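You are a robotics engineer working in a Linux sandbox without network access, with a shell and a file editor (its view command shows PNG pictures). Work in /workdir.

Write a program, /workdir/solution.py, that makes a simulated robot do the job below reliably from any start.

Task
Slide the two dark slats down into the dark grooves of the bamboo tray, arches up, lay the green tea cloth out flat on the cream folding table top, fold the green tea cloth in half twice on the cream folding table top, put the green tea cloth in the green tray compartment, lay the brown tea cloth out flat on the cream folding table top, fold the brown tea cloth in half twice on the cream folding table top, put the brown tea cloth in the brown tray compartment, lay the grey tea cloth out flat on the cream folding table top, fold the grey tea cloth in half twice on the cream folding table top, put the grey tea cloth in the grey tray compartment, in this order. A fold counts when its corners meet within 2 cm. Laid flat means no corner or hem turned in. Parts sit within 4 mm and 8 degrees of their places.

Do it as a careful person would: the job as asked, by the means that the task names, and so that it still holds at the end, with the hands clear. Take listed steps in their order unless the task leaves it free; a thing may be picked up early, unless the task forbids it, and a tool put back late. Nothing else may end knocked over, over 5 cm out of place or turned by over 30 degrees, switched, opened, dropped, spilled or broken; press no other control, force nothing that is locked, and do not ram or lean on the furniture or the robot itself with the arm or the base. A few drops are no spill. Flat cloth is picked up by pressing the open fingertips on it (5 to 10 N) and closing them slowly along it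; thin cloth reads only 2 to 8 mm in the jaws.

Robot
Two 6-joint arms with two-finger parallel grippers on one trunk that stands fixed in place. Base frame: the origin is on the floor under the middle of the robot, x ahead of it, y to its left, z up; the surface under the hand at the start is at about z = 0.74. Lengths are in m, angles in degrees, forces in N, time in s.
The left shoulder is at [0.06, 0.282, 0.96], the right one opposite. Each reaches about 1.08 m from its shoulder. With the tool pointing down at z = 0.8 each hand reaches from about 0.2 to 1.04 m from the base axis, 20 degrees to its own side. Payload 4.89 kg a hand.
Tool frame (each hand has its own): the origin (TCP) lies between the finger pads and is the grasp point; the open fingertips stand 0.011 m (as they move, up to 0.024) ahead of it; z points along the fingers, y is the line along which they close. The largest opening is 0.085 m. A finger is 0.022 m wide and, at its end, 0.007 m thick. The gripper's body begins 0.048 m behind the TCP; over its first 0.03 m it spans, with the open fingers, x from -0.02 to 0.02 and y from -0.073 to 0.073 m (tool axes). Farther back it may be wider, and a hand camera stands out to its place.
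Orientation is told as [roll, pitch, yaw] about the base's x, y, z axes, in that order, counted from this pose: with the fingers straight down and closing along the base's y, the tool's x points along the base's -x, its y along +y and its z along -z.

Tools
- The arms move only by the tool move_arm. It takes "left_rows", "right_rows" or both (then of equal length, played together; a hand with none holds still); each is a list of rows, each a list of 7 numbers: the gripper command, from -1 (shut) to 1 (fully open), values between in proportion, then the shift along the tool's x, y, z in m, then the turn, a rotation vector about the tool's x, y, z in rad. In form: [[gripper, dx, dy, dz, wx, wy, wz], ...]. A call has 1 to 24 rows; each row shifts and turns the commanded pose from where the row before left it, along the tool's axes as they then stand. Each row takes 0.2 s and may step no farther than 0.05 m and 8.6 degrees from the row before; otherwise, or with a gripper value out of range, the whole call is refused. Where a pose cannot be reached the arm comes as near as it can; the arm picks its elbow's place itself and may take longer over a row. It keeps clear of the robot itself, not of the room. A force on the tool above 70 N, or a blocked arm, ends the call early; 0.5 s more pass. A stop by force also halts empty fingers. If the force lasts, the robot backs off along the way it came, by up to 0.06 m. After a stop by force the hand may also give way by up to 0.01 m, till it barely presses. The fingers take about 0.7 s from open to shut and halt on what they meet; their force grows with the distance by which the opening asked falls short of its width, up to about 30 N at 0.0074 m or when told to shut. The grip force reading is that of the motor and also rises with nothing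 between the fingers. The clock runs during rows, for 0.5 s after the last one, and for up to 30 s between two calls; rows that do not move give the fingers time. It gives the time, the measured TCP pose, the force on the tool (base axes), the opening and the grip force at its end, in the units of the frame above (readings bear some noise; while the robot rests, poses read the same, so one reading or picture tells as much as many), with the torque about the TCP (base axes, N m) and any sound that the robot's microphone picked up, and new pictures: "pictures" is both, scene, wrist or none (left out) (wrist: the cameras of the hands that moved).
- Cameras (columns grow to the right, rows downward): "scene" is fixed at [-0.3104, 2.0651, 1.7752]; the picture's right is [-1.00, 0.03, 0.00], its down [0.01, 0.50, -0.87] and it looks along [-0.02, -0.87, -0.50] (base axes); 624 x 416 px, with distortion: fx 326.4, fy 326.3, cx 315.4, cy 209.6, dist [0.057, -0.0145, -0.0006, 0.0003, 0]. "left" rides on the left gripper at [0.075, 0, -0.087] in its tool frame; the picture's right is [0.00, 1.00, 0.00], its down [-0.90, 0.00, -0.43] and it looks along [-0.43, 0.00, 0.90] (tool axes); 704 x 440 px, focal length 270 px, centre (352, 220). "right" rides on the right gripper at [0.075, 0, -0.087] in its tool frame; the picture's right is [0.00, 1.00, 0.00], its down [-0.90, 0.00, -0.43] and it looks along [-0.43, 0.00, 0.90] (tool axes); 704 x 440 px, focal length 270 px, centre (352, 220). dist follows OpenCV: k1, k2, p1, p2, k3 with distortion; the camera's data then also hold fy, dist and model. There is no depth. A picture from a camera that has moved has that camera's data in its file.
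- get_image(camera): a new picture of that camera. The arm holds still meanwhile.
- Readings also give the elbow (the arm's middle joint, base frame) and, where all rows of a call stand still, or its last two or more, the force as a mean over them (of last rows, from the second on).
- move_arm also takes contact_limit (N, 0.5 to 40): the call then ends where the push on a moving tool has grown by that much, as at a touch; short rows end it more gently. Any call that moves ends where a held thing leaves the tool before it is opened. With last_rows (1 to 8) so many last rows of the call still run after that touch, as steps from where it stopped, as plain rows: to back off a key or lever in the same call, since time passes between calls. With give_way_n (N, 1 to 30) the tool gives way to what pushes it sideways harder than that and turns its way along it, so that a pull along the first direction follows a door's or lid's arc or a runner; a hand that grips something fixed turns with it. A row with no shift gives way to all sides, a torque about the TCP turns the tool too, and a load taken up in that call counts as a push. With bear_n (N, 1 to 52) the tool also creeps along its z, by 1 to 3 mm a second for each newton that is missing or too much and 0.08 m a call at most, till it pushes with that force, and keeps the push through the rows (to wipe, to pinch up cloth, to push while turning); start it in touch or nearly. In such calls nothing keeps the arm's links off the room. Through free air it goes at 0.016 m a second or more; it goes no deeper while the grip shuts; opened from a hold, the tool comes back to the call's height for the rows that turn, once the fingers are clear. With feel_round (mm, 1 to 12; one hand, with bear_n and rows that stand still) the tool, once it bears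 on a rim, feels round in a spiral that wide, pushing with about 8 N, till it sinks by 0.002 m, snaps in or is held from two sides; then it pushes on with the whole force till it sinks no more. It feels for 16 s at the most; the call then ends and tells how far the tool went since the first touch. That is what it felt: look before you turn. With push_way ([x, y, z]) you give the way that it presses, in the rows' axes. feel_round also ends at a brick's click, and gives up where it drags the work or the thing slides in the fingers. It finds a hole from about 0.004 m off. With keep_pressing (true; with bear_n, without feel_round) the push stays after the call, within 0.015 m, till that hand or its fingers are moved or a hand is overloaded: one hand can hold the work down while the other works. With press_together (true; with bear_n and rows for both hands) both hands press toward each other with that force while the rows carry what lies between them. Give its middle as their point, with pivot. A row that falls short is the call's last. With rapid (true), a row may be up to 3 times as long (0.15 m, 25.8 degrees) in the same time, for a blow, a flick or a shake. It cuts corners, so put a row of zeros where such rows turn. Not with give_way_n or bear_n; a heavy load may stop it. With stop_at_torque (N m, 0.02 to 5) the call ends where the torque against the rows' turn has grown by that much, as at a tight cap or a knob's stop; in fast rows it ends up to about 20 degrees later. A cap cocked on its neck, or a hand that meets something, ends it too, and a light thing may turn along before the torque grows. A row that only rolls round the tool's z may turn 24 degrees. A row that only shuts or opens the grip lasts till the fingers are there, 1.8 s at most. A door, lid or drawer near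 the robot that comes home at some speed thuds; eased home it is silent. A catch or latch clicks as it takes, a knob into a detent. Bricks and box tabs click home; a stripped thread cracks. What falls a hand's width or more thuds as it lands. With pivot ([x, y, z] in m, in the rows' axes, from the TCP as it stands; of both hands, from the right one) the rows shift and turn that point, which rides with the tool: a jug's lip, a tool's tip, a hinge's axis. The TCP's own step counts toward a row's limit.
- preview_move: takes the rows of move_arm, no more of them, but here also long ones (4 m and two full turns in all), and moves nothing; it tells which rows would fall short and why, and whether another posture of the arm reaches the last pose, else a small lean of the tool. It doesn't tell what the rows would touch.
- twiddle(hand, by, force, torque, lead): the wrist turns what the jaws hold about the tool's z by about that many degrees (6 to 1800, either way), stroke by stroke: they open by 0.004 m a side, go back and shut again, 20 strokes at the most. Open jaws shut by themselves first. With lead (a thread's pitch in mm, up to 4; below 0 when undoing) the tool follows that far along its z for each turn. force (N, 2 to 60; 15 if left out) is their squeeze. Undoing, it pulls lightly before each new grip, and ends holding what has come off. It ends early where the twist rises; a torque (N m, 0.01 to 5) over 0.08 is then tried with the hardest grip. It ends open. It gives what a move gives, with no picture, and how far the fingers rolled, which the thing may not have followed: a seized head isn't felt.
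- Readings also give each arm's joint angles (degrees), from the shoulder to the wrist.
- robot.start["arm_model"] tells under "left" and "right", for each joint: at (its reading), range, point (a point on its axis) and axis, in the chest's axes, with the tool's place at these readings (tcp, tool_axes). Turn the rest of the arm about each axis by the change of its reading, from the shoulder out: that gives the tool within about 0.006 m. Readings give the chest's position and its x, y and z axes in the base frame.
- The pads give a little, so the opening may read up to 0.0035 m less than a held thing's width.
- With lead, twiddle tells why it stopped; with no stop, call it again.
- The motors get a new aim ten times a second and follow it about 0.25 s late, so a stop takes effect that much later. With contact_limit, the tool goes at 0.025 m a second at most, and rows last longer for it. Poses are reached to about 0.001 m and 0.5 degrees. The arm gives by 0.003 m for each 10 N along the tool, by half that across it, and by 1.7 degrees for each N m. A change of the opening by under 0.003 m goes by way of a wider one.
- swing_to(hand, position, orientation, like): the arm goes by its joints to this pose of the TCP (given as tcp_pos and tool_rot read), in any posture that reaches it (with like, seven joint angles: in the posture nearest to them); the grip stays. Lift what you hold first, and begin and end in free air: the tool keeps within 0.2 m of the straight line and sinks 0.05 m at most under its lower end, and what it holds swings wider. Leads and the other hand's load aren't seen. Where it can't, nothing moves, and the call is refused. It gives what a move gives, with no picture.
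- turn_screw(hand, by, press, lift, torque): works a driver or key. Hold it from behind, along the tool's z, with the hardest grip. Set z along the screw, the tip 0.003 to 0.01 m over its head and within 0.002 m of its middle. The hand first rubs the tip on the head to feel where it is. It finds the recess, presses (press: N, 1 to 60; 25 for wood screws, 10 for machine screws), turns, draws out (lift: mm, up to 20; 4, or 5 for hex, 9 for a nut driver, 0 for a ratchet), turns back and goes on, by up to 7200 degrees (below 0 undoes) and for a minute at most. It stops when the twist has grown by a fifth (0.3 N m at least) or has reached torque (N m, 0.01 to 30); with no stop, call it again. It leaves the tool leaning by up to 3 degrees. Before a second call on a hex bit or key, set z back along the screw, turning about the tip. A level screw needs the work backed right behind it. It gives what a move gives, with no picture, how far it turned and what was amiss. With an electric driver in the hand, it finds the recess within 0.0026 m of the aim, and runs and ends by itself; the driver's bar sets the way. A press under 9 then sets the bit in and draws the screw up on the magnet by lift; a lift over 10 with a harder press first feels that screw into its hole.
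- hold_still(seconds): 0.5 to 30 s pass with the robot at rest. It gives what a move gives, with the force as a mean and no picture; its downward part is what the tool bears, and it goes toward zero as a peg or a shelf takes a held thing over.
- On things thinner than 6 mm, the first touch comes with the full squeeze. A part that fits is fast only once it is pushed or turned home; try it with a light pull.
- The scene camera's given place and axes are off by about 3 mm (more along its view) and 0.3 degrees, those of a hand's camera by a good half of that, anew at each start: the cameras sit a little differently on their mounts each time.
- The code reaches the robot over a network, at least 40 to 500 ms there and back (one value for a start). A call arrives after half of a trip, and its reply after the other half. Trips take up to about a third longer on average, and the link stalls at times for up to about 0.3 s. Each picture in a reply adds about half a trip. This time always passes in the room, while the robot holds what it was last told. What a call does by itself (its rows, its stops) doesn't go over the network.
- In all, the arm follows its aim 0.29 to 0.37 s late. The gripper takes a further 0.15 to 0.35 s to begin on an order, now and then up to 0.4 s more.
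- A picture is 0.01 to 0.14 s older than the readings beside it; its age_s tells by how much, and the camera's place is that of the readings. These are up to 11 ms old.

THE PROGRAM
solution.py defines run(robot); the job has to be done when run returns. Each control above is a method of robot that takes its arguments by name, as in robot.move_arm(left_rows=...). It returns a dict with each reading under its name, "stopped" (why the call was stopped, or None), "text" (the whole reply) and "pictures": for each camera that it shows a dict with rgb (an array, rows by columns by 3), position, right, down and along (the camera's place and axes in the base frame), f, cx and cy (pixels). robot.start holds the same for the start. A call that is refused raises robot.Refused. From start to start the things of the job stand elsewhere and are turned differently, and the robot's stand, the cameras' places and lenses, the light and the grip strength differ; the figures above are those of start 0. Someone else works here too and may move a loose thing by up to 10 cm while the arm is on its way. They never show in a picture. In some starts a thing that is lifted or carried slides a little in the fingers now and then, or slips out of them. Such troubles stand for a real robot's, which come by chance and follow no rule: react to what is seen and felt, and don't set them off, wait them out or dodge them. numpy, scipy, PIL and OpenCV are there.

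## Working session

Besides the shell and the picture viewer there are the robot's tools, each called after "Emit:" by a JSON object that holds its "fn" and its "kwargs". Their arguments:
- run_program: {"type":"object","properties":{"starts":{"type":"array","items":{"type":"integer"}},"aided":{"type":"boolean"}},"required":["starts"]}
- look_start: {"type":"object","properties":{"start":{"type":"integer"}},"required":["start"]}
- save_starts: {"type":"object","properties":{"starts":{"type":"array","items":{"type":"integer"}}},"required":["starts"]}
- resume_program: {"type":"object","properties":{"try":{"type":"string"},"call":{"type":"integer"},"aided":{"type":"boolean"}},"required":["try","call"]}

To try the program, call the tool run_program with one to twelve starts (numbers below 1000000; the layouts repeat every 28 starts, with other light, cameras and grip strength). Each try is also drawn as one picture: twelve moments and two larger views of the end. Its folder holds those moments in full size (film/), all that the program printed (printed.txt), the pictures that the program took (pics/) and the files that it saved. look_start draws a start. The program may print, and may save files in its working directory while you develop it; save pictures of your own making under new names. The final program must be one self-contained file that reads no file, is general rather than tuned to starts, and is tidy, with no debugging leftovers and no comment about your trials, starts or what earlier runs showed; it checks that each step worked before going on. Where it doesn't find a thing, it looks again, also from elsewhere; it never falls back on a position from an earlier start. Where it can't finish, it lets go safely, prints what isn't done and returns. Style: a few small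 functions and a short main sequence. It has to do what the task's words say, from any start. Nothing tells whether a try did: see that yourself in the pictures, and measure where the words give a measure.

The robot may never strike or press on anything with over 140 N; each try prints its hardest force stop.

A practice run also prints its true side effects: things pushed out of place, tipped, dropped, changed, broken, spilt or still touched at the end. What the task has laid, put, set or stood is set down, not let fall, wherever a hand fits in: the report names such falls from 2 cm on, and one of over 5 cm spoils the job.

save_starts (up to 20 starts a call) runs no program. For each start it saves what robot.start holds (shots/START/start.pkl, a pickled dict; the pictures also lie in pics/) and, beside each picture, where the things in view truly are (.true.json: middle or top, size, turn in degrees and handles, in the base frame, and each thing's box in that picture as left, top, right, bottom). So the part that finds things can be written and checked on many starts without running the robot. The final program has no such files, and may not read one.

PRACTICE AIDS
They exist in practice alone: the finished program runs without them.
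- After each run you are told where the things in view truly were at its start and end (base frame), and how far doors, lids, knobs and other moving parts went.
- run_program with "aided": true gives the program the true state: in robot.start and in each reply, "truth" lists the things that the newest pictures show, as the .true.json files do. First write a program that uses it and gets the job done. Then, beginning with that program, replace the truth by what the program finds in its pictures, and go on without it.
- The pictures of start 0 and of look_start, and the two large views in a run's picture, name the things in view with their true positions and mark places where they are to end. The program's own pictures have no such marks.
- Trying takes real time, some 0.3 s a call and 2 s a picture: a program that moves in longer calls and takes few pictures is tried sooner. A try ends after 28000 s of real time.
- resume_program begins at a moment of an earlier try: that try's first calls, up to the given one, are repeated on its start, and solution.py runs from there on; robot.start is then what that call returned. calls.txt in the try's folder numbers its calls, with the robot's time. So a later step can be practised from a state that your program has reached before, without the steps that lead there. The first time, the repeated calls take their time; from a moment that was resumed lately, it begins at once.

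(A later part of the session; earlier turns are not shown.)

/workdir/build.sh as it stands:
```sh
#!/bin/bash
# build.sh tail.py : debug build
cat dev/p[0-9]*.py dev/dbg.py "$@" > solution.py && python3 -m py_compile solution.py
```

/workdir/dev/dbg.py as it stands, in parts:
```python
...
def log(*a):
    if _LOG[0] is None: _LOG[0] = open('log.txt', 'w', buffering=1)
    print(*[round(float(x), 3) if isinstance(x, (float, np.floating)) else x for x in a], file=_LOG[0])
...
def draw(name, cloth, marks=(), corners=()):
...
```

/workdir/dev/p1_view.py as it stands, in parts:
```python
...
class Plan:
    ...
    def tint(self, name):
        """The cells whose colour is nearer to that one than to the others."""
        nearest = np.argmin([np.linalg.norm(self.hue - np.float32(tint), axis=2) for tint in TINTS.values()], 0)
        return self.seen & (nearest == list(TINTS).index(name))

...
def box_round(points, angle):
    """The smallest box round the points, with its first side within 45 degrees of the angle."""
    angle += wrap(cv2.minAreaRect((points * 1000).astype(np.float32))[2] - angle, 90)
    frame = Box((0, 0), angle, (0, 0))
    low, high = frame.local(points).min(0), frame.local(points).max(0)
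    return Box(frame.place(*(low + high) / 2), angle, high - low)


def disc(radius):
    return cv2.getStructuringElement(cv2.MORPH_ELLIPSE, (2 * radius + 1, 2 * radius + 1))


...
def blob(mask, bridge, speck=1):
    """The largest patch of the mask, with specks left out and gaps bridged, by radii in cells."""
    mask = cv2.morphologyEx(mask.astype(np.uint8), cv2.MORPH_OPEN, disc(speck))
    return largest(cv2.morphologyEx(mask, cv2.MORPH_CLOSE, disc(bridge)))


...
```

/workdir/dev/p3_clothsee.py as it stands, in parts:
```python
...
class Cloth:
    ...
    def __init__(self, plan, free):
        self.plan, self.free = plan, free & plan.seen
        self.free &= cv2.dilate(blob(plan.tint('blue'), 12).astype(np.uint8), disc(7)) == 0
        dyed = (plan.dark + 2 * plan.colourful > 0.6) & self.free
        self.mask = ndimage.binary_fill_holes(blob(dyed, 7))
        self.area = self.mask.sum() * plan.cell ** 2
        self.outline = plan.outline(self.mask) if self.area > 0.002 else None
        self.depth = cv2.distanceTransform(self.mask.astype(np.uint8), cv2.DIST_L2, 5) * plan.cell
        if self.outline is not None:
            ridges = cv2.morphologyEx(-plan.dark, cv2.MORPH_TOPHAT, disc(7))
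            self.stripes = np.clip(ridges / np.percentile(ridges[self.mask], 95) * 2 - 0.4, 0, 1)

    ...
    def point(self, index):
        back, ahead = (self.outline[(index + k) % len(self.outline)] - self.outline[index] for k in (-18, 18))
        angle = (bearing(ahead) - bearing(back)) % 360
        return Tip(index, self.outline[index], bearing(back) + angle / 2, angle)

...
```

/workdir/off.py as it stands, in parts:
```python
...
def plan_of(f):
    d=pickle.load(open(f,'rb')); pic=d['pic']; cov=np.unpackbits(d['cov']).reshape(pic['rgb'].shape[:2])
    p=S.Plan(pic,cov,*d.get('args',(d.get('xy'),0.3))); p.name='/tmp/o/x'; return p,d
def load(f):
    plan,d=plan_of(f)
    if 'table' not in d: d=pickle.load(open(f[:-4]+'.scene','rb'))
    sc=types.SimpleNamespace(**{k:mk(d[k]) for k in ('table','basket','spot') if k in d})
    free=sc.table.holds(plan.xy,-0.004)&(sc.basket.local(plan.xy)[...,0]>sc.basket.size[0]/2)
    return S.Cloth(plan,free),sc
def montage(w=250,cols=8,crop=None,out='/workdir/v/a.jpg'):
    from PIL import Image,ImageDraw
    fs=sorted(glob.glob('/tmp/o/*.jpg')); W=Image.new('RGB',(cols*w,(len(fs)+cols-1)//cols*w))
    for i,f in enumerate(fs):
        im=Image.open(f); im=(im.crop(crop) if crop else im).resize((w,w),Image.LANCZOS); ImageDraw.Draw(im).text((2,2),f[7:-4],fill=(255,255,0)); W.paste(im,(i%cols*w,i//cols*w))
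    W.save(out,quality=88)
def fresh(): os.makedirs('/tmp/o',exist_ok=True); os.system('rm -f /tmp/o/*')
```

```bash
cd /workdir; grep -h '^basket' runs/009_start{0,3,5,8,10,11}/log.txt | cut -c1-80 | head -12; cat > /tmp/b.py <<'E'
import sys; sys.path.insert(0,'/workdir')
from off import *
fresh()
for s in (0,3,5,8,10,11,14,18):
    f=sorted(glob.glob(f'/workdir/runs/009_start{s}/k*.pkl'))[-1]; p,d=plan_of(f)
    im=np.clip(p.rgb*1.3,0,255).astype(np.uint8)[...,::-1].copy(); im[~p.seen]//=3
    b=p.tint('blue'); e=b^ndimage_er(b) if 0 else (cv2.morphologyEx(b.astype(np.uint8),cv2.MORPH_GRADIENT,np.ones((2,2)))>0); im[e]=(0,255,255)
    cv2.imwrite(f'/tmp/o/{s:02d}.jpg',im)
montage(400,4)
E
python3 /tmp/b.py; for s in 7 13 26; do echo == $s; grep -v '^  #' runs/009_start$s/log.txt | grep -v '^flat?' | cut -c1-90 | tr '\n' ';' | sed 's/_left area//g; s/pinch//g; s/right/R/g; s/left/L/g' ; echo; grep -E 'STOP|ROOM' runs/009_start$s/log.txt | grep -v 'push on' | cut -c1-220; done
```

```text
basket [ 0.881 -0.181] 42.78 [0.151 0.239]
basket [ 0.88 -0.18] 42.678 [0.151 0.24 ]
basket [ 0.784 -0.076] 42.101 [0.156 0.525]
basket [ 0.847 -0.02 ] 41.281 [0.152 0.521]
basket [ 0.676 -0.009] 45.0 [0.152 0.261]
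basket [ 0.869 -0.198] 45.0 [0.152 0.235]
basket [ 0.768 -0.098] 45.474 [0.151 0.519]
basket [0.748 0.154] 39.668 [0.15  0.268]
basket [ 0.913 -0.045] 39.699 [0.149 0.234]
basket [0.822 0.065] 38.794 [0.156 0.526]
basket [0.736 0.106] 33.341 [0.15  0.266]
basket [ 0.881 -0.121] 33.147 [0.156 0.253]
== 7
1 0.004 Mon Dec 21 19:59:09 2026;basket [ 0.864 -0.056] 29.305 [0.15  0.513];basket [ 0.801 -0.121] 46.081 [0.15  0.511];heap 0.016 [ 0.68  -0.006];k004 0.256;single L 0.612; 0 {'L': 2.9};k005 0.409;pair 2.866 3.545 [(0.16, 126), (0.0, 74)] -1.0; 0 {'R': 6.9, 'L': 6.8};span 0.24;k006 0.428;pair 2.69 2.69 [(0.28, 87), (0.0, 53)] 1.0; 0 {'R': 1.1, 'L': 0.0}; 1 {'R': 6.1, 'L': 0.2}; 2 {'L': 0.0};k007 0.283;single L 0.461; 0 {'L': 3.7};k008 0.46;k009 0.483;single L 0.136; 0 {'L': 1.4};k010 0.554;pair 3.667 4.144 [(1.0, 99), (0.0, 196)] -1.0; 0 {'R': 2.5, 'L': 0.0}; 1 {'L': 3.5};k011 0.436;pair 2.381 2.381 [(0.25, 41), (0.0, 180)] 1.0; 0 {'R': 1.5, 'L': 0.8}; 1 {'L': 5.8};k012 0.33;pair 2.919 2.919 [(0.03, 77), (0.63, 114)] 1.0; 0 {'R': 3.6, 'L': 0.0}; 1 {'L': 8.0};span 0.21;k013 0.34;pair 3.343 3.343 [(0.0, 123), (0.95, 99)] 1.0; 0 {'R': 8.7, 'L': 4.0};span 0.225;k014 0.372;END Cap();Mon Dec 21 20:23:29 2026;
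  #40 t94 n23 2.6/12s L 0.793 0.420 h0.248 y-147 l1 e[-56 -57   1] w2.9 F[-1.3 -1.8 -0.3] R 0.617 0.245 h0.247 y58 l2 w3.2 F[ 1.5  1.9 -0.5] STOP row 9 (right hand): the force on the tool changed by as much as was asked;
  #98 t228 n16 1.6/10s L 0.799 0.210 h0.044 y67 l0 e[  49 -167 -207] w0.0 F[ 1.1  1.6 -1.8] R 0.879 0.033 h0.042 y157 l10 e[ 263 -210 -209] w2.5 F[ 1.6 -0.9 -2.7] STOP row 3 (left hand): the held thing left the tool; the
  #131 t314 n24 3.0/21s L 0.997 0.171 h0.245 y-119 l23 e[-62 -60  -1] w2.6 F[ 0.6 -2.2  1.1] R 0.843 0.018 h0.246 y-10 l7 w1.6 STOP row 9 (right hand): the force on the tool changed by as much as was asked; the commanded
  #146 t342 n23 2.2/14s L 1.007 0.183 h0.247 y-123 l24 e[-68 -68   0] w3.2 F[-1.5 -1.8 -0.6] R 0.843 0.018 h0.247 y34 l7 w2.2 F[ 1.1  1.8 -0.5] STOP row 6 (right hand): the force on the tool changed by as much as was ask
== 13
1 0.006 Mon Dec 21 20:01:31 2026;basket [ 0.884 -0.048] 37.933 [0.153 0.522];basket [ 0.796 -0.131] 44.204 [0.153 0.522];heap 0.02 [ 0.797 -0.135];k004 0.327;k005 0.321;single L 0.577; 0 {'L': 0.9}; 1 {'L': 5.4};k006 0.34;k007 0.334;single L 0.532; 0 {'L': 0.4}; 1 {'L': 4.1};k008 0.391;pair 3.485 3.616 [(0.0, 149), (1.0, 108)] -1.0; 0 {'R': 3.4, 'L': 7.2};span 0.168;k009 0.439;pair 3.449 3.944 [(0.26, 107), (1.0, 93)] 1.0; 0 {'R': 8.8, 'L': 0.0}; 1 {'L': 2.8};k010 0.377;pair 2.462 2.462 [(0.18, 103), (0.02, 107)] -1.0; 0 {'R': 4.2, 'L': 1.2}; 1 {'L': 4.5};span 0.218;k011 0.516;pair 4.026 4.384 [(0.38, 122), (0.94, 84)] 1.0; 0 {'R': 7.6, 'L': 2.3};span 0.181;k012 0.829;pair 5.203 5.203 [(0.98, 91), (0.94, 72)] -1.0; 0 {'R': 4.0, 'L': 2.2};k013 0.581;pair 3.05 3.05 [(0.0, 177), (1.0, 103)] 1.0; 0 {'R': 0.0, 'L': 2.4}; 1 {'R': 1.1}; 2 {'R': 4.0};span 0.237;k014 0.556;pair 4.169 4.169 [(0.97, 112), (0.0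, 183)] 1.0; 0 {'R': 5.8, 'L': 1.8};k015 0.372;END Cap();Mon Dec 21 20:22:45 2026;
  #34 t72 n7 1.3/10s L 0.770 0.122 h0.040 y-118 l0 e[   0    1 -260] w0.0 STOP row 3 (left hand): the held thing left the tool; the commanded pose is now the measured o
  #59 t132 n24 1.9/13s L 0.738 0.363 h0.246 y-4 l0 e[-73 -74   0] w2.1 F[-2.4 -1.1 -0.7] R 0.613 0.238 h0.246 y96 l1 w3.4 F[ 1.8  1.6 -0.8] STOP row 5 (left hand): the force on the tool changed by as much as was asked; t
  #76 t168 n24 3.6/20s L 0.989 0.163 h0.245 y-112 l22 e[-44 -43  -1] w1.8 R 0.839 0.012 h0.246 y34 l6 w0.1 STOP row 14 (right hand): the held thing left the tool; the commanded pose is now the measured
  #92 t207 n24 3.6/14s L 0.771 0.399 h0.246 y-1 l1 e[-45 -44   0] w2.2 F[-2.2 -1.2  0.3] R 0.612 0.239 h0.248 y97 l1 w4.2 STOP row 13 (left hand): the force on the tool changed by as much as was asked; the commanded 
  #106 t235 n24 1.7/5s L 0.972 0.147 h0.246 y-101 l19 e[-77 -79  -1] w2.3 R 0.838 0.014 h0.246 y30 l6 w4.6 STOP row 4 (left hand): the force on the tool changed by as much as was asked; the commanded p
  #120 t261 n16 1.5/5s L 0.778 0.339 h0.036 y83 l0 e[  17  -48 -215] w2.2 F[ 1.   1.3 -1.5] R 0.910 0.167 h0.041 y6 l37 e[ 298  -71 -210] w0.0 F[ 1.  -0.8 -1.6] STOP row 3 (right hand): the held thing left the tool; the 
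  #140 t313 n21 2.1/7s L 1.013 0.188 h0.247 y-124 l25 e[-59 -58   0] w2.4 R 0.840 0.013 h0.244 y-34 l6 w1.8 F[ 1.2  2.3 -0.4] STOP row 6 (right hand): the force on the tool changed by as much as was asked; the commanded 
  #153 t337 n12 1.4/6s L 0.773 0.317 h0.039 y-47 l0 e[-205  166 -212] w0.9 F[ 1.1  1.9 -0.2] R 0.633 0.175 h0.038 y3 l0 e[-205  162 -213] w0.0 STOP row 3 (right hand): the held thing left the tool; the commanded pose is 
== 26
1 0.006 Mon Dec 21 20:00:23 2026;basket [ 0.799 -0.   ] 48.777 [0.15  0.511];basket [ 0.736 -0.062] 45.392 [0.149 0.51 ];heap 0.022 [ 0.852 -0.178];k004 0.363;k005 0.395;pair 2.683 2.683 [(0.31, 103), (0.33, 103)] -1.0; 0 {'R': 3.1, 'L': 6.4};span 0.213;k006 0.521;pair 5.088 5.088 [(0.82, 87), (1.0, 77)] 1.0; 0 {'R': 1.9, 'L': 2.2};span 0.177;k007 0.977;pull;k008 0.99;FLAT 111.5; 0 {'R': 2.4, 'L': 2.4};k009 0.557;rect? [0.151 0.248] 50.128 0.86;k010 0.523;pair 5.034 5.034 [(1.0, 100), (0.67, 88)] -1.0; 0 {'R': 2.3, 'L': 0.0}; 1 {'L': 1.2}; 2 {'L': 1.5};k011 0.605;pair 3.196 3.196 [(0.58, 118), (0.0, 163)] 1.0; 0 {'R': 1.2, 'L': 2.8}; 1 {'R': 3.4};span 0.203;k012 0.679;pair 5.289 5.289 [(1.0, 87), (0.99, 74)] -1.0; 0 {'R': 2.0, 'L': 2.9};span 0.193;k013 0.966;pull;k014 0.98;FLAT 248.8; 0 {'R': 3.5, 'L': 2.5};k015 0.562;rect? [0.146 0.26 ] 45.49 0.852;k016 0.532;pair 4.867 4.867 [(0.83, 85), (0.88, 55)] -1.0; 0 {'R': 2.1, 'L': 0.1}; 1 {'L': 1.4};k017 0.399;pair 3.158 3.158 [(0.2, 108), (0.42, 103)] -1.0; 0 {'R': 5.7, 'L': 1.8};span 0.215;k018 0.629;END Cap();Mon Dec 21 20:20:39 2026;
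  #31 t62 n24 2.7/12s L 0.771 0.399 h0.248 y-148 l0 e[-58 -56   0] w2.4 F[-2.1 -1.8 -0.2] R 0.615 0.242 h0.248 y-87 l2 e[-1  0 -4] w3.1 F[ 2.1  1.1 -0.5] STOP row 10 (right hand): the force on the tool changed by as much
  #46 t87 n24 1.4/8s L 0.971 0.146 h0.246 y-90 l19 e[-81 -80  -1] w2.2 R 0.840 0.014 h0.249 y-5 l7 w1.6 STOP row 4 (right hand): the force on the tool changed by as much as was asked; the commanded 
  #85 t162 n20 5.1/31s L 0.763 0.389 h0.245 y6 l1 e[ 1  0 -6] w0.1 R 0.617 0.241 h0.247 y86 l1 e[ 3  0 -4] w2.1 STOP row 20 (left hand): the held thing left the tool; the commanded pose is now the measured 
  #101 t198 n24 1.7/10s L 0.990 0.166 h0.246 y-56 l22 e[-76 -76  -2] w1.7 F[-1.4 -2.4 -0.4] R 0.841 0.016 h0.248 y-25 l7 w2.1 F[1.2 2.6 0.1] STOP row 5 (right hand): the force on the tool changed by as much as was asked;
  #116 t225 n24 1.6/7s L 0.760 0.385 h0.247 y9 l0 e[-76 -79   0] w2.9 R 0.618 0.242 h0.248 y51 l2 w2.0 F[1.8 0.7 0.8] STOP row 4 (left hand): the force on the tool changed by as much as was asked; the commanded p
  #152 t288 n16 4.0/11s L 0.756 0.389 h0.240 y-84 l0 e[ -2   4 -11] w0.1 F[-0.6 -2.  -0.5] R 0.629 0.234 h0.240 y-86 l2 e[ 15  -7 -11] w1.9 STOP row 16 (left hand): the held thing left the tool; the commanded pose is now
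  #166 t324 n24 3.0/9s L 0.775 0.400 h0.248 y-162 l1 e[-52 -52   2] w1.8 R 0.617 0.242 h0.247 y79 l2 e[ 0 -3  0] w5.2 STOP row 11 (right hand): the force on the tool changed by as much as was asked; the commanded
```

View /workdir/v/a.jpg

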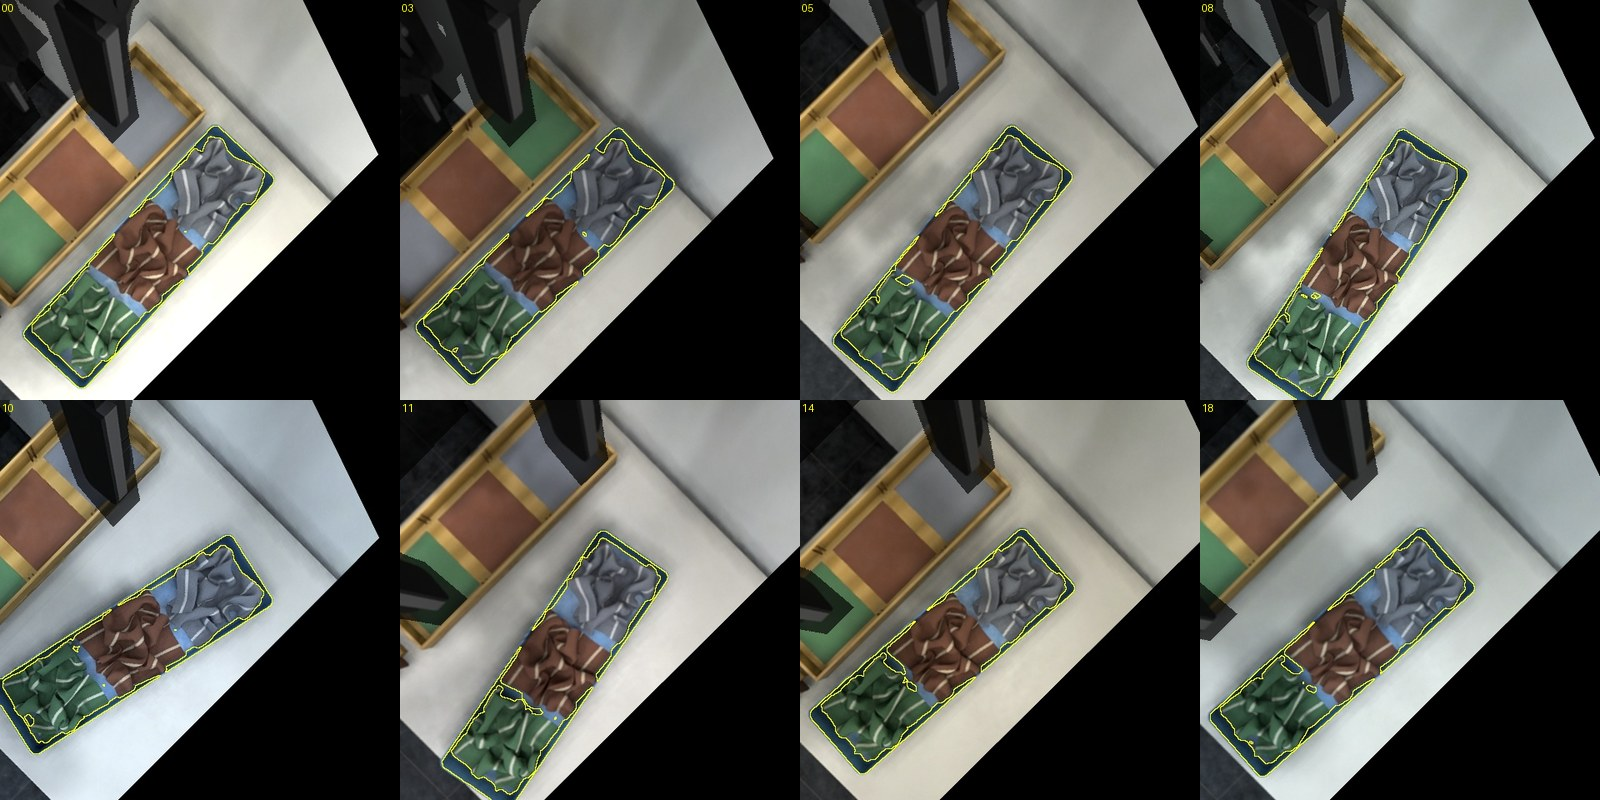

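```bash
cd /workdir; cat > seq.py <<'E'
"""seq.py run width starts... : the drawn cloth looks of runs, one row each"""
import sys,glob
from PIL import Image,ImageDraw
run,w=sys.argv[1],int(sys.argv[2]); rows=[]; cols=2000//w
for s in sys.argv[3:]:
    s,_,r=s.partition(':'); lo,hi=map(int,r.split('-')) if r else (0,999)
    fs=[f for f in sorted(glob.glob(f'runs/{run}_start{s}/k*.jpg')) if lo<=int(f.split('/k')[1][:3])<=hi]
    rows+=[fs[i:i+cols] for i in range(0,len(fs),cols)]
W=Image.new('RGB',(w*max(map(len,rows)),w*len(rows)))
for j,fs in enumerate(rows):
    for i,f in enumerate(fs):
        im=Image.open(f); n=im.size[0]; im=im.crop((int(n*.1),int(n*.1),int(n*.87),int(n*.87))).resize((w,w),Image.LANCZOS); ImageDraw.Draw(im).text((2,2),f.split('start')[1][:-9],fill=(255,255,0)); W.paste(im,(i*w,j*w))
W.save('v/a.jpg',quality=88)
E
python3 seq.py 009 250 7 13 26
```

```text
(no output)
```

View /workdir/v/a.jpg

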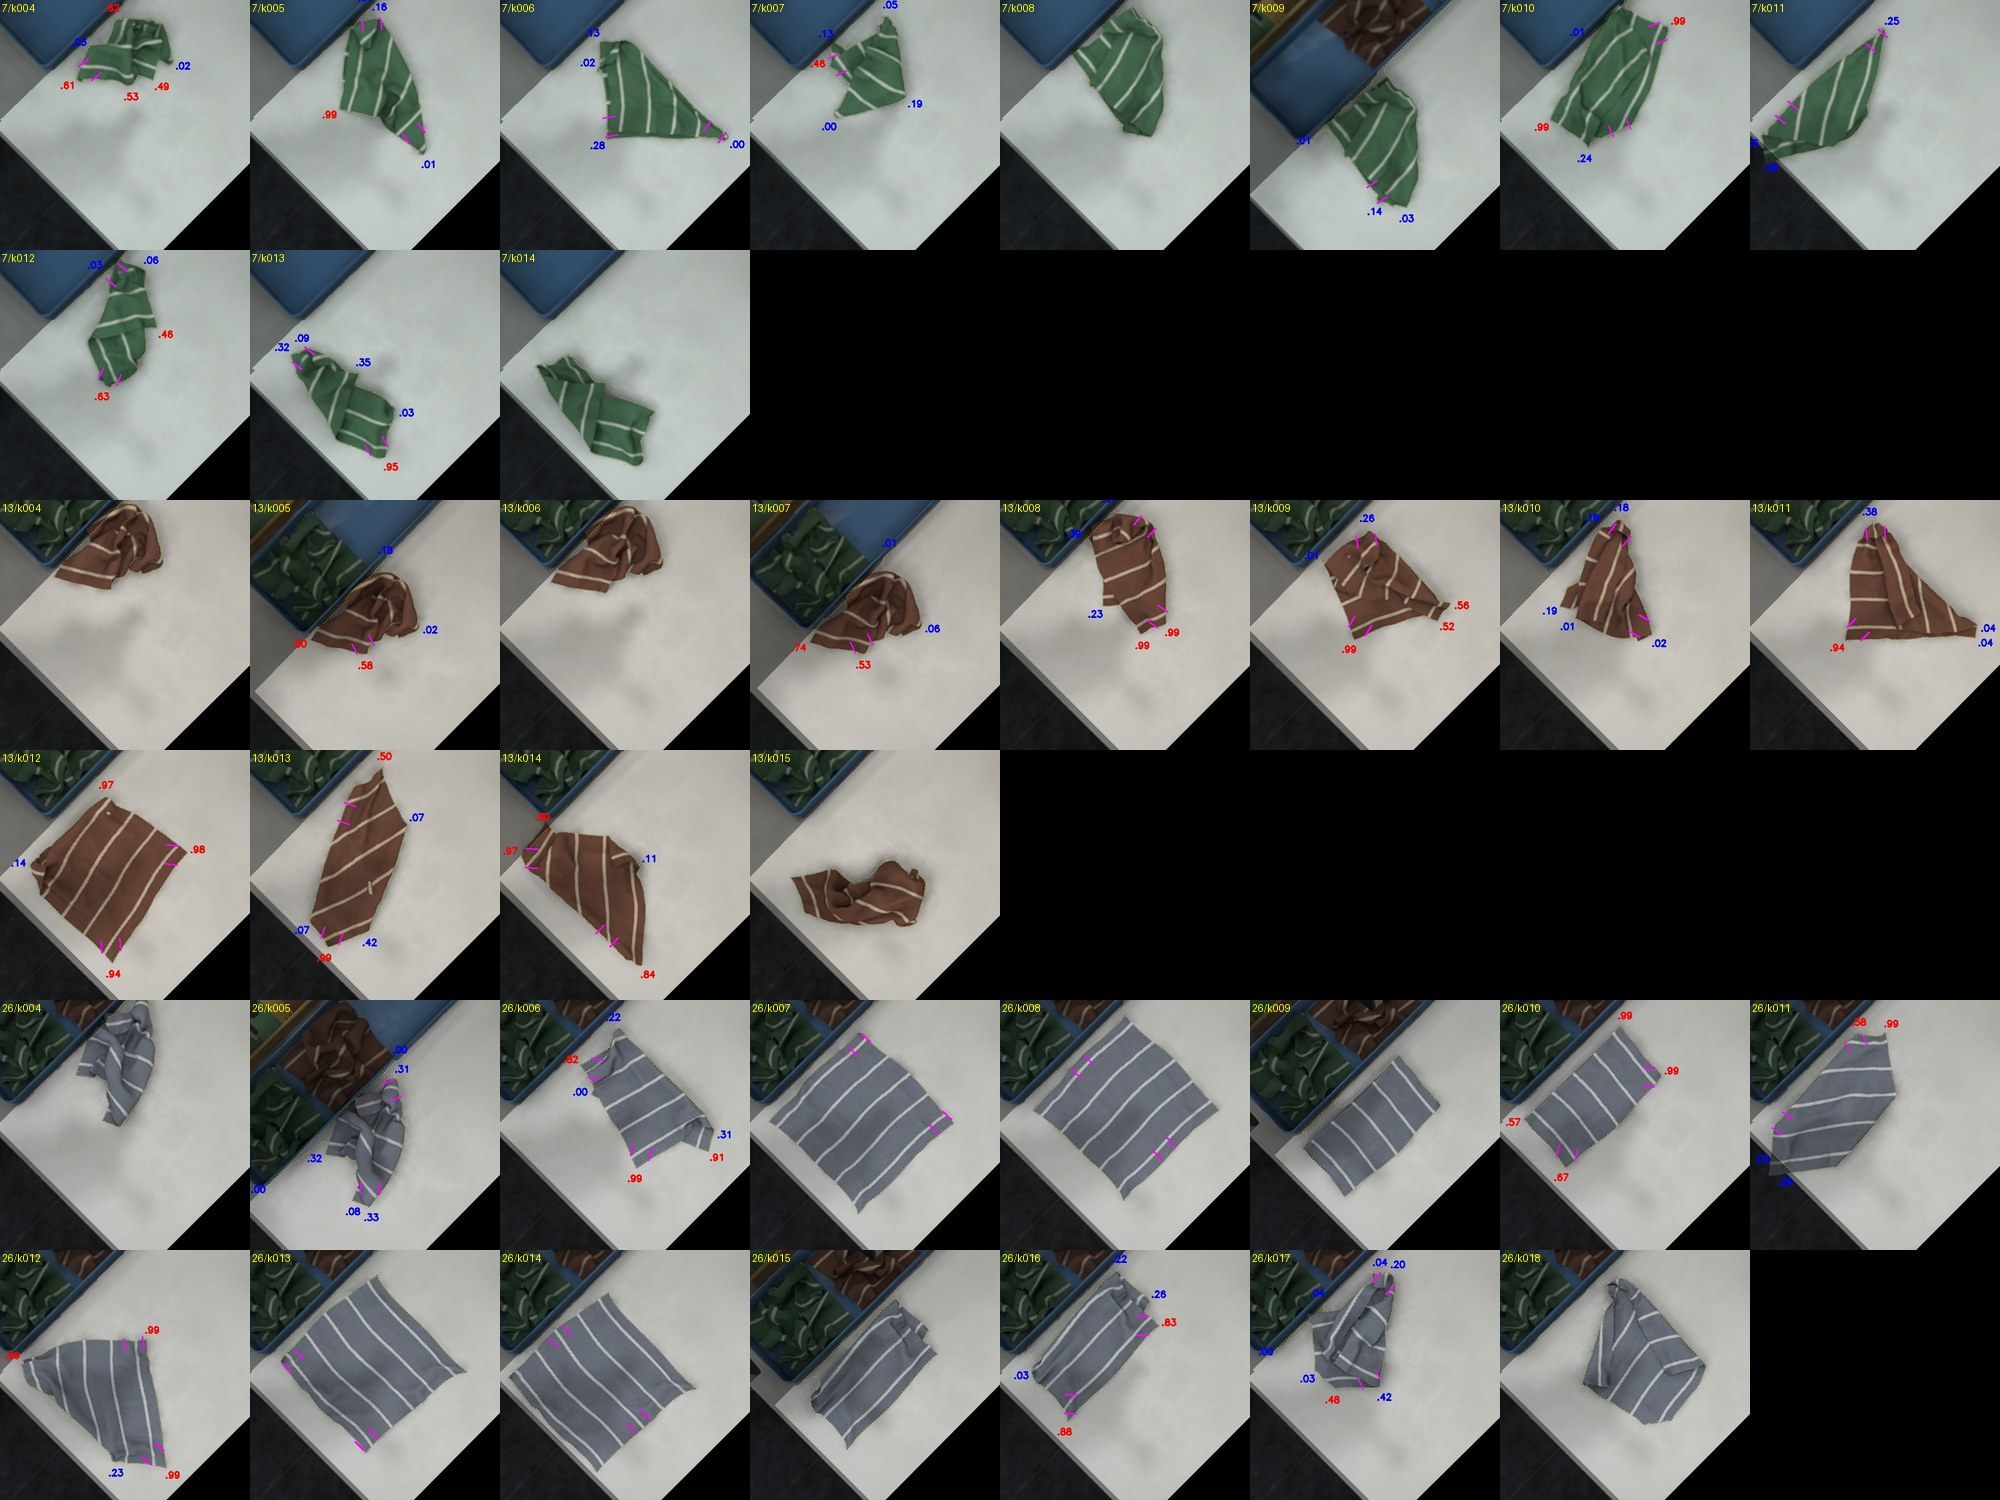

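```bash
cd /workdir; grep -B3 -A2 -E "^pinch 0.*(: 0\.|: 1\.[01])" runs/009_start13/log.txt | cut -c1-150 | head -34; ls runs/009_start26/pics | grep png | tr '\n' ' '; python3 - <<'E'
import glob,re,numpy as np
for s in (7,13,26):
    t=open(f'/workdir/runs/009_start{s}/log.txt').read()
    print(s, re.findall(r'n1 (\d\.\d)/',t)[:6])
E
```

```text
  #27 t58 n5 5.3/9s L 0.772 0.125 h0.068 y-119 l0 w27.5
  #28 t59 n3 1.5/4s L 0.770 0.124 h0.006 y-118 l0 w27.5
  #29 t62 n13 3.5/16s L 0.771 0.124 h0.004 y-118 l0 w0.9 F[ 0.5 -1.2  7.1]
pinch 0 {'left': 0.9}
  #30 t64 n5 1.9/7s L 0.769 0.125 h0.012 y-118 l0 e[-1  2 -4] w27.4
  #31 t66 n2 1.3/5s L 0.769 0.120 h0.004 y-119 l0 w27.4
--
  #41 t86 n5 5.3/4s L 0.761 0.126 h0.071 y-115 l0 e[-1 -3  1] w27.7
  #42 t88 n3 1.5/3s L 0.763 0.129 h0.005 y-114 l0 w28.0
  #43 t91 n13 3.5/12s L 0.764 0.128 h0.004 y-114 l0 w0.4 F[ 0.6 -1.3  7.7]
pinch 0 {'left': 0.4}
  #44 t93 n5 1.9/5s L 0.763 0.129 h0.012 y-114 l0 e[-2  0 -4] w28.3
  #45 t94 n2 1.3/3s L 0.761 0.125 h0.005 y-114 l0 w28.3
--
  #69 t149 n5 3.9/4s R 0.788 0.048 h0.072 y83 l0 w28.3 L 0.777 0.206 h0.072 y-62 l0 w28.5
  #70 t151 n3 1.5/4s R 0.789 0.049 h0.005 y83 l0 w28.3 L 0.776 0.206 h0.004 y-63 l0 w28.5
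  #71 t154 n13 3.5/24s R 0.790 0.049 h0.003 y83 l0 w8.8 F[ 1.6 -0.1  6.9] L 0.777 0.206 h0.001 y-63 l0 e[ 1  0 -3] w0.0 F[-0.4 -0.1  6.4]
pinch 0 {'right': 8.8, 'left': 0.0}
  #72 t156 n5 1.9/14s L 0.777 0.206 h0.010 y-63 l0 e[ 0  0 -4] w27.9
  #73 t157 n2 1.3/9s L 0.777 0.202 h0.004 y-63 l0 w27.9
--
  #130 t288 n5 4.0/3s R 0.751 0.090 h0.072 y20 l0 w28.1 L 0.724 0.315 h0.073 y-70 l0 e[ 0 -1  3] w27.6
  #131 t290 n3 2.3/4s R 0.751 0.091 h0.004 y20 l0 w28.1 L 0.724 0.319 h0.004 y-70 l0 w27.6
  #132 t294 n13 3.5/10s R 0.752 0.092 h0.002 y20 l1 w0.0 F[-1.2 -0.1  7.4] L 0.725 0.319 h0.002 y-70 l0 w2.4 F[-0.3 -0.4  6. ]
pinch 0 {'right': 0.0, 'left': 2.4}
  #133 t296 n5 1.9/6s R 0.751 0.091 h0.010 y20 l0 e[ 0  0 -4] w28.0
  #134 t297 n2 1.3/3s R 0.755 0.092 h0.005 y20 l0 w28.0
000_left.png 000_right.png 000_scene.png 003_left.png 014_left.png 016_right.png 031_left.png 034_left.png 042_left.png 043_right.png 047_left.png 048_right.png 053_left.png 061_left.png 062_right.png 066_left.png 067_right.png 072_left.png 080_left.png 086_left.png 087_right.png 093_left.png 096_left.png 118_left.png 129_left.png 130_right.png 133_left.png 134_right.png 139_left.png 146_left.png 147_right.png 150_left.png 151_right.png 156_left.png 163_left.png 169_left.png 170_right.png 175_left.png 177_left.png 196_left.png 202_left.png 203_right.png 206_left.png 207_right.png 211_left.png 7 ['1.6', '1.3', '5.9', '1.1', '1.1', '1.9']
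13 ['1.7', '1.5', '5.9', '1.9', '1.9', '2.0']
26 ['1.3', '2.2', '5.7', '0.9', '1.3', '1.6']
```

```bash
cd /workdir; sed -n '/^k006/,/^k009/p' runs/009_start26/log.txt | cut -c1-150
```

```text
k006_left area 0.521
flat? [0.097 0.214 0.158 0.258] [ 88.  77. 127.  74.] [0.277 0.158] 45.192
pair 5.088 5.088 [(0.82, 87), (1.0, 77)] 1.0
  #42 t77 n5 2.4/4s R 0.751 0.103 h0.065 y11 l0 e[-1  0 -5] w27.6 L 0.834 0.256 h0.065 y-75 l0 e[-3 -1 -5] w27.4
  #43 t78 n3 1.3/4s R 0.753 0.101 h0.006 y11 l0 w27.6 L 0.839 0.256 h0.005 y-75 l0 e[3 0 1] w27.4
  #44 t82 n13 3.4/18s R 0.753 0.103 h0.002 y11 l0 e[ 0  1 -4] w1.9 F[ 1.3 -0.5  6.7] L 0.840 0.256 h0.002 y-75 l0 e[ 1  0 -3] w2.2 F[0.1 0.6 6.7]
pinch 0 {'right': 1.9, 'left': 2.2}
  #45 t86 n12 4.2/24s L 0.965 0.139 h0.247 y-90 l18 e[ 0  0 -4] w2.2 R 0.840 0.014 h0.249 y-5 l7 w1.6
  #46 t87 n24 1.4/8s L 0.971 0.146 h0.246 y-90 l19 e[-81 -80  -1] w2.2 R 0.840 0.014 h0.249 y-5 l7 w1.6 STOP row 4 (right hand): the force on the tool
span 0.177
  #49 t89 n1 1.6/38s R 0.825 0.029 h0.231 y-5 l5 w1.6 L 0.952 0.152 h0.232 y-90 l14 w2.2
  #50 t93 n15 3.8/12s R 0.660 0.197 h0.005 y-5 l0 w1.6 L 0.786 0.322 h0.005 y-91 l0 w2.2
  #53 t96 n11 3.3/9s R 0.643 0.198 h0.001 y-5 l0 e[ 0  1 -4] w36.6 F[1.7 1.9 1.5] L 0.786 0.340 h0.001 y-91 l0 e[ 0 -1 -5] w35.9 F[-1.2 -1.5  1.9]
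  #54 t97 n3 1.3/3s L 0.787 0.342 h0.110 y-91 l0 w35.9 R 0.644 0.197 h0.106 y-5 l0 e[ 1 -1 -4] w36.6
  #55 t100 n5 2.3/2s L 0.776 0.179 h0.336 y-135 l10 w85.0 R 0.624 -0.049 h0.134 y45 l0 e[2 0 4] w36.6
k007_left area 0.977
flat? [0.232 0.235 0.238 0.24 ] [87. 66. 81. 94.] [0.246 0.247] 46.023
pull
  #57 t103 n5 3.3/4s R 0.772 0.058 h0.071 y44 l0 e[-6 -1  1] w0.1 L 0.931 0.197 h0.073 y-136 l0 e[ 3 -5  3] w0.0
  #58 t105 n3 2.2/4s R 0.779 0.060 h0.004 y44 l0 w0.1 L 0.927 0.202 h0.003 y-136 l0 w0.0
  #59 t108 n10 2.5/8s R 0.807 0.030 h0.001 y44 l0 e[-5  8 -3] w0.1 F[-1.2  1.5  4.5] L 0.955 0.178 h0.001 y-136 l0 e[-11   8  -3] w0.0 F[-0.5  1.5  4.
  #60 t109 n3 1.4/3s L 0.956 0.177 h0.105 y-136 l6 e[ 1 -1 -5] w0.0 R 0.805 0.029 h0.106 y44 l0 e[-2 -1 -4] w0.1
  #61 t112 n5 2.5/3s L 0.775 0.179 h0.339 y-135 l10 w85.4 R 0.624 -0.047 h0.130 y45 l0 e[3 2 0] w0.1
k008_left area 0.99
flat? [0.241 0.234 0.24  0.244] [80. 61. 81. 81.] [0.248 0.25 ] 45.0
FLAT 111.5
  #63 t115 n5 3.3/3s R 0.726 0.101 h0.073 y45 l0 e[-2  2  3] w27.8 L 0.875 0.248 h0.075 y-135 l0 e[-4 -3  5] w27.7
  #64 t117 n3 2.1/4s R 0.728 0.096 h0.002 y45 l0 e[ 0 -3 -2] w27.8 L 0.884 0.252 h0.002 y-135 l0 e[ 5  2 -2] w27.7
  #65 t120 n13 3.3/12s R 0.728 0.096 h0.002 y45 l0 w2.4 F[0.2 1.  6.6] L 0.884 0.252 h0.002 y-135 l0 w2.4 F[-1.2 -0.9  7.8]
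pinch 0 {'right': 2.4, 'left': 2.4}
  #66 t124 n15 3.9/16s L 0.732 0.293 h0.127 y-45 l0 e[-1  1 -5] w1.9 R 0.889 0.134 h0.129 y135 l22 e[ 1 -2 -3] w2.4
  #69 t128 n11 3.4/13s R 0.794 0.043 h0.005 y135 l0 e[ 1  3 -1] w2.4 L 0.640 0.193 h0.008 y-45 l0 w1.9
  #70 t129 n4 1.5/6s R 0.793 0.043 h0.006 y135 l0 w35.1 L 0.640 0.193 h0.010 y-45 l0 w35.1
  #71 t130 n3 1.3/3s L 0.642 0.193 h0.112 y-45 l0 w35.1 R 0.793 0.045 h0.111 y135 l0 w35.1
  #72 t133 n6 2.3/2s L 0.723 0.124 h0.259 y-135 l10 w85.2 R 0.618 -0.048 h0.132 y45 l0 e[-3  1  2] w35.1
k009_left area 0.557
```

```bash
cd /workdir; python3 - <<'E'
from PIL import Image
fs=['061_left','062_right','066_left','067_right','086_left','087_right','169_left','170_right']
W=Image.new('RGB',(4*480,2*420))
for i,f in enumerate(fs):
    im=Image.open(f'runs/009_start26/pics/{f}.png').crop((192,100,512,380)).resize((480,420),Image.LANCZOS).point(lambda v:min(255,int(v*1.5))); W.paste(im,(i%4*480,i//4*420))
W.save('v/a.jpg',quality=90)
E
sed -i 's/^import.*off.*//' /dev/null; cat zoom.py
```

```text
#!/usr/bin/env python3
# zoom.py out cols half px run_start/kNNN ... : table-aligned close maps
import sys,glob,pickle,numpy as np,cv2
sys.path.insert(0,'/workdir')
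def project(pic, points):
    rel = points - pic['position']; depth = np.maximum(rel @ pic['along'], 1e-3)
    return np.stack([pic['cx'] + pic['f'] * (rel @ pic['right']) / depth, pic['cy'] + pic['f'] * (rel @ pic['down']) / depth], -1) - 0.5
out,cols,half,n=sys.argv[1],int(sys.argv[2]),float(sys.argv[3]),int(sys.argv[4]); ims=[]
for f in sys.argv[5:]:
  for g0 in sorted(glob.glob(f'runs/{f}*.pkl')):
    d=pickle.load(open(g0,'rb')); pic=d['pic']; ax=np.array([[1,1],[-1,1]])/2**.5
    g=np.stack(np.meshgrid(np.linspace(-half,half,n),np.linspace(half,-half,n)),-1)
    xy=np.array(d.get('mid',d['xy']))[:2]+g@ax
    im=cv2.remap(pic['rgb'],project(pic,np.dstack([xy,np.full(xy.shape[:2],0.742+d.get('h',0))])).astype(np.float32),None,cv2.INTER_CUBIC)[...,::-1].astype(float)
    im=np.clip(im*215/np.percentile(im,90),0,255).astype(np.uint8).copy()
    for k in np.arange(0,n,0.02*n/2/half): cv2.line(im,(int(k),n-7),(int(k),n),(0,0,255))
    cv2.putText(im,g0[5:-4].replace('_start',' s'),(3,14),0,0.5,(0,255,255),1); ims.append(im)
while len(ims)%cols: ims.append(ims[0]*0)
cv2.imwrite(out,np.vstack([np.hstack(ims[i:i+cols]) for i in range(0,len(ims),cols)]))sed: couldn't edit /dev/null: not a regular file
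```

View /workdir/v/a.jpg

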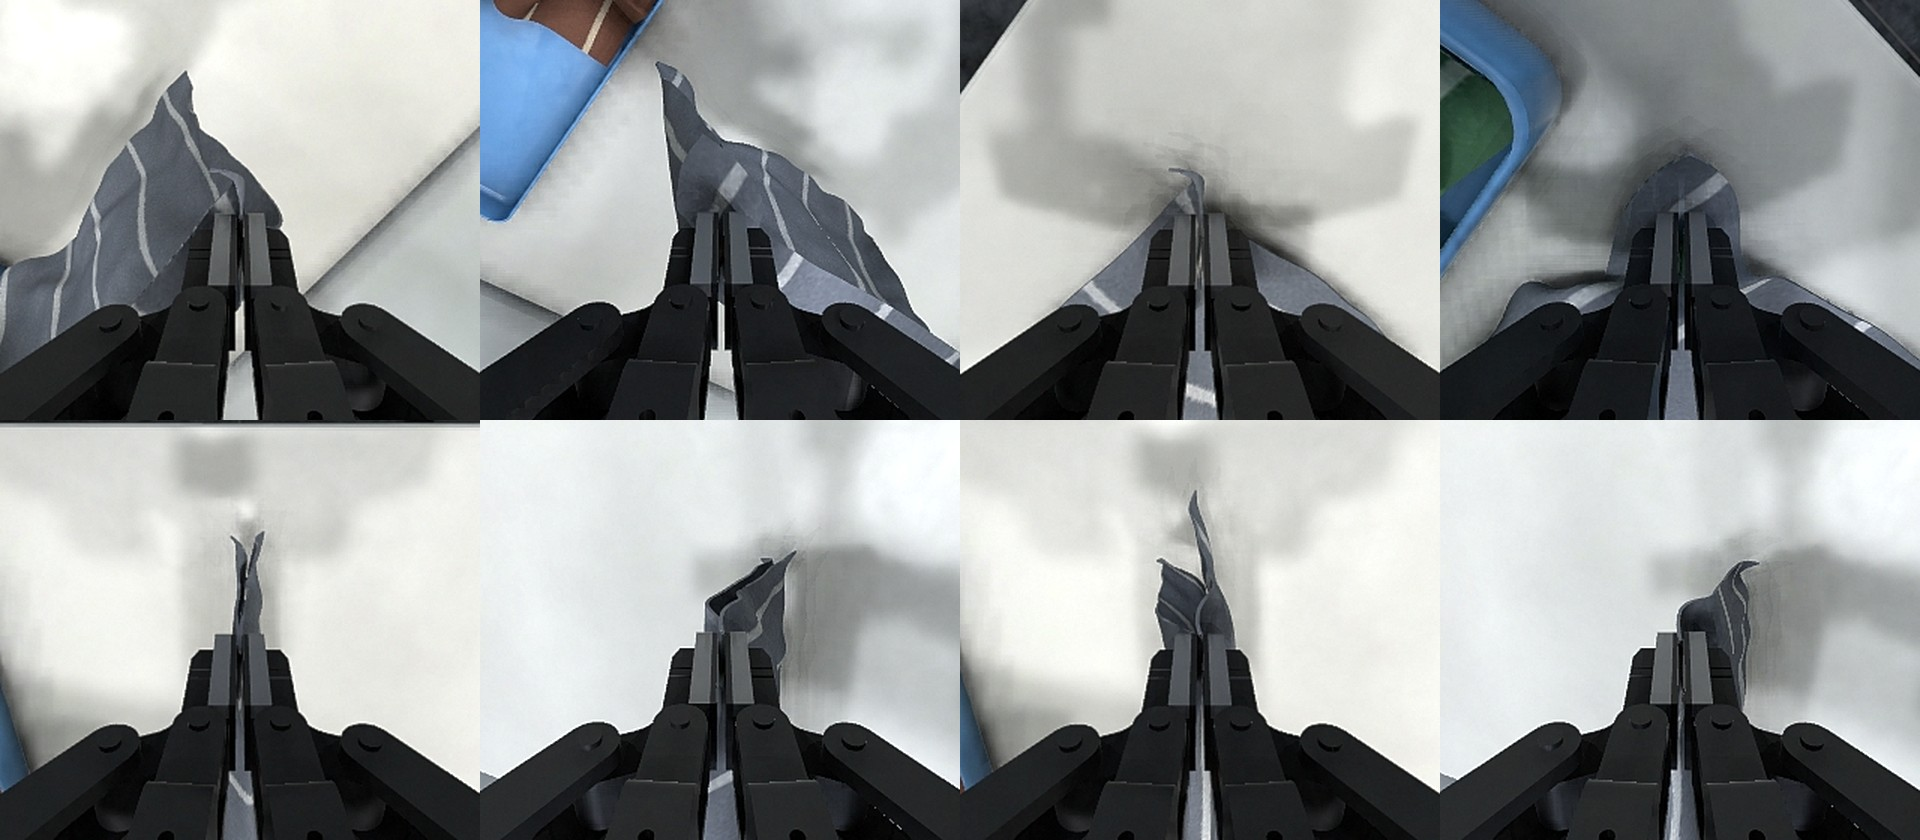

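```bash
cd /workdir; python3 - <<'E'
import re,collections
st=collections.defaultdict(list); sl=collections.Counter()
for s in range(12):
    L=open(f'runs/007_start{s}/log.txt').read(); gap=L.split()[1]
    for m in re.finditer(r"^pinch (.*)$",L,re.M):
        for h,w in eval(m.group(1)).items(): st[gap,h].append(w)
    sl[gap]+=L.count('left the tool')
    print(s,gap,[l[l.index('STOP')+5:][:22]+' h'+re.search(r'h(0\.\d+)',l).group(1) for l in L.splitlines() if 'left the tool' in l])
for k,v in st.items(): print(k,len(v),'fail',sum(w<=1.2 for w in v),'thin',sum(1.2<w<1.8 for w in v))
print(sl)
E
grep -h "^span" runs/007_start*/log.txt | awk '{printf "%s ",$2}'; python3 - <<'E'
import json
print(open('/workdir/runs/009_start26/calls.txt').read()[:700])
E
```

```text
0 0.025 ['row 15 (left hand): th h0.270']
1 0.025 []
2 0.025 ['row 1 (right hand): th h0.020']
3 0.035 []
4 0.035 []
5 0.035 []
6 0.025 ['row 1 (left hand): the h0.023']
7 0.025 ['row 1 (left hand): the h0.023']
8 0.025 []
9 0.035 []
10 0.035 []
11 0.035 []
('0.025', 'left') 40 fail 4 thin 4
('0.025', 'right') 27 fail 4 thin 5
('0.035', 'right') 23 fail 1 thin 1
('0.035', 'left') 43 fail 7 thin 2
Counter({'0.025': 4, '0.035': 0})
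0.289 0.318 0.238 0.283 0.2 0.218 0.203 0.21 0.219 0.219 0.206 0.263 0.262 0.233 0.206 0.258 0.257 0.242 0.216 0.229 0.194 0.253 0.241 0.26 0.237 0.245 0.236 0.242 0.223 0.249 0.239 0.221 0.206 0.214 0.201 0.21 0.213 0.221 1 1.4 s move_arm
2 3.9 s move_arm
3 4.0 s get_image
4 6.7 s move_arm
5 8.4 s move_arm
6 9.7 s move_arm
7 12.0 s move_arm
8 14.2 s move_arm
9 15.5 s move_arm
10 17.6 s move_arm
11 17.7 s get_image
12 20.4 s move_arm
13 20.6 s get_image
14 22.5 s move_arm
15 24.0 s move_arm
16 29.7 s move_arm
17 30.6 s move_arm
18 32.3 s move_arm
19 35.9 s move_arm
20 40.5 s move_arm
21 42.0 s move_arm
22 43.5 s move_arm
23 46.0 s move_arm
24 46.1 s get_image
25 48.0 s move_arm
26 48.1 s get_image
27 52.0 s move_arm
28 53.3 s move_arm
29 56.6 s move_arm
30 59.8 s move_arm
31 62.5 s move_arm
32 62.6 s get_image
33 62.8 s get_image
34 63.8 s move_arm
35 67.5 s move_arm
36 67.7 s get_image
37 67.8 s get_image
38 
```

```bash
cd /workdir; python3 - <<'E'
s=open('zoom.py').read()
s=s.replace("xy=np.array(d.get('mid',d['xy']))[:2]+g@ax","""c0=np.array(d['xy'] if 'xy' in d else d['args'][0])[:2]
    if os.path.exists(g0[:-4]+'.scene'):
        import off; cl=off.load(g0)[0]
        if cl.outline is not None: c0=off.S.box_round(cl.outline,45).centre
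    xy=c0+g@ax""").replace("import sys,glob","import os,sys,glob")
open('zoom.py','w').write(s)
s=open('dev/p3_clothsee.py').read()
a=s.index("        self.free &= cv2.dilate(blob"); b=s.index("        self.area =")
s=s[:a]+'''        self.free &= cv2.dilate(blob(plan.tint('blue'), 12).astype(np.uint8), disc(5)) == 0
        even = (ndimage.gaussian_gradient_magnitude(plan.dark, 1.2) < 0.035) & (plan.colourful < 0.2) & self.free
        table = ndimage.binary_propagation(ndimage.binary_erosion(even & (plan.dark < 0.3), iterations=4), mask=even)
        nearest = tuple(ndimage.distance_transform_edt(~table, return_distances=False, return_indices=True))
        dyed = (plan.dark - plan.dark[nearest] + plan.colourful > 0.33) & self.free
        self.mask = ndimage.binary_fill_holes(blob(dyed, 7, 2))
'''+s[b:]
open('dev/p3_clothsee.py','w').write(s)
E
./build.sh dev/e6.py; python3 zoom.py v/b.jpg 4 0.15 480 009_start26/k00[789] 009_start26/k01[345] 009_start13/k012 009_start26/k006
cat > /tmp/t.py <<'E'
import sys; sys.path.insert(0,'/workdir')
from off import *
fresh(); S.log=lambda *a:None
t=time.time(); n=0
for pat in sys.argv[1:]:
    for f in sorted(glob.glob(f'/workdir/runs/{pat}*.pkl')):
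        if not (os.path.exists(f[:-4]+'.scene') or '007' in f[:18]): continue
        c,sc=load(f); name='/tmp/o/'+f[14:-4].replace('/','_').replace('start','')[:12]
        S.draw(name,c,(),[]); im=cv2.imread(name+'.jpg'); cv2.polylines(im,[((c.outline-c.plan.origin)/c.plan.cell).round().astype(np.int32)],1,(0,0,255),2); cv2.putText(im,'%.3f'%(c.area/.0576),(380,480),0,1,(0,0,255),2); cv2.imwrite(name+'.jpg',im); n+=1
print((time.time()-t)/n); montage(crop=(80,60,520,500))
E
timeout 500 python3 /tmp/t.py 009_start26/k 009_start13/k00 007_start2/k 007_start5/k00[1-3] 007_start8/k00[1-5] 007_start11/k00[1-3]
```

```text
0.30640681385993956
```

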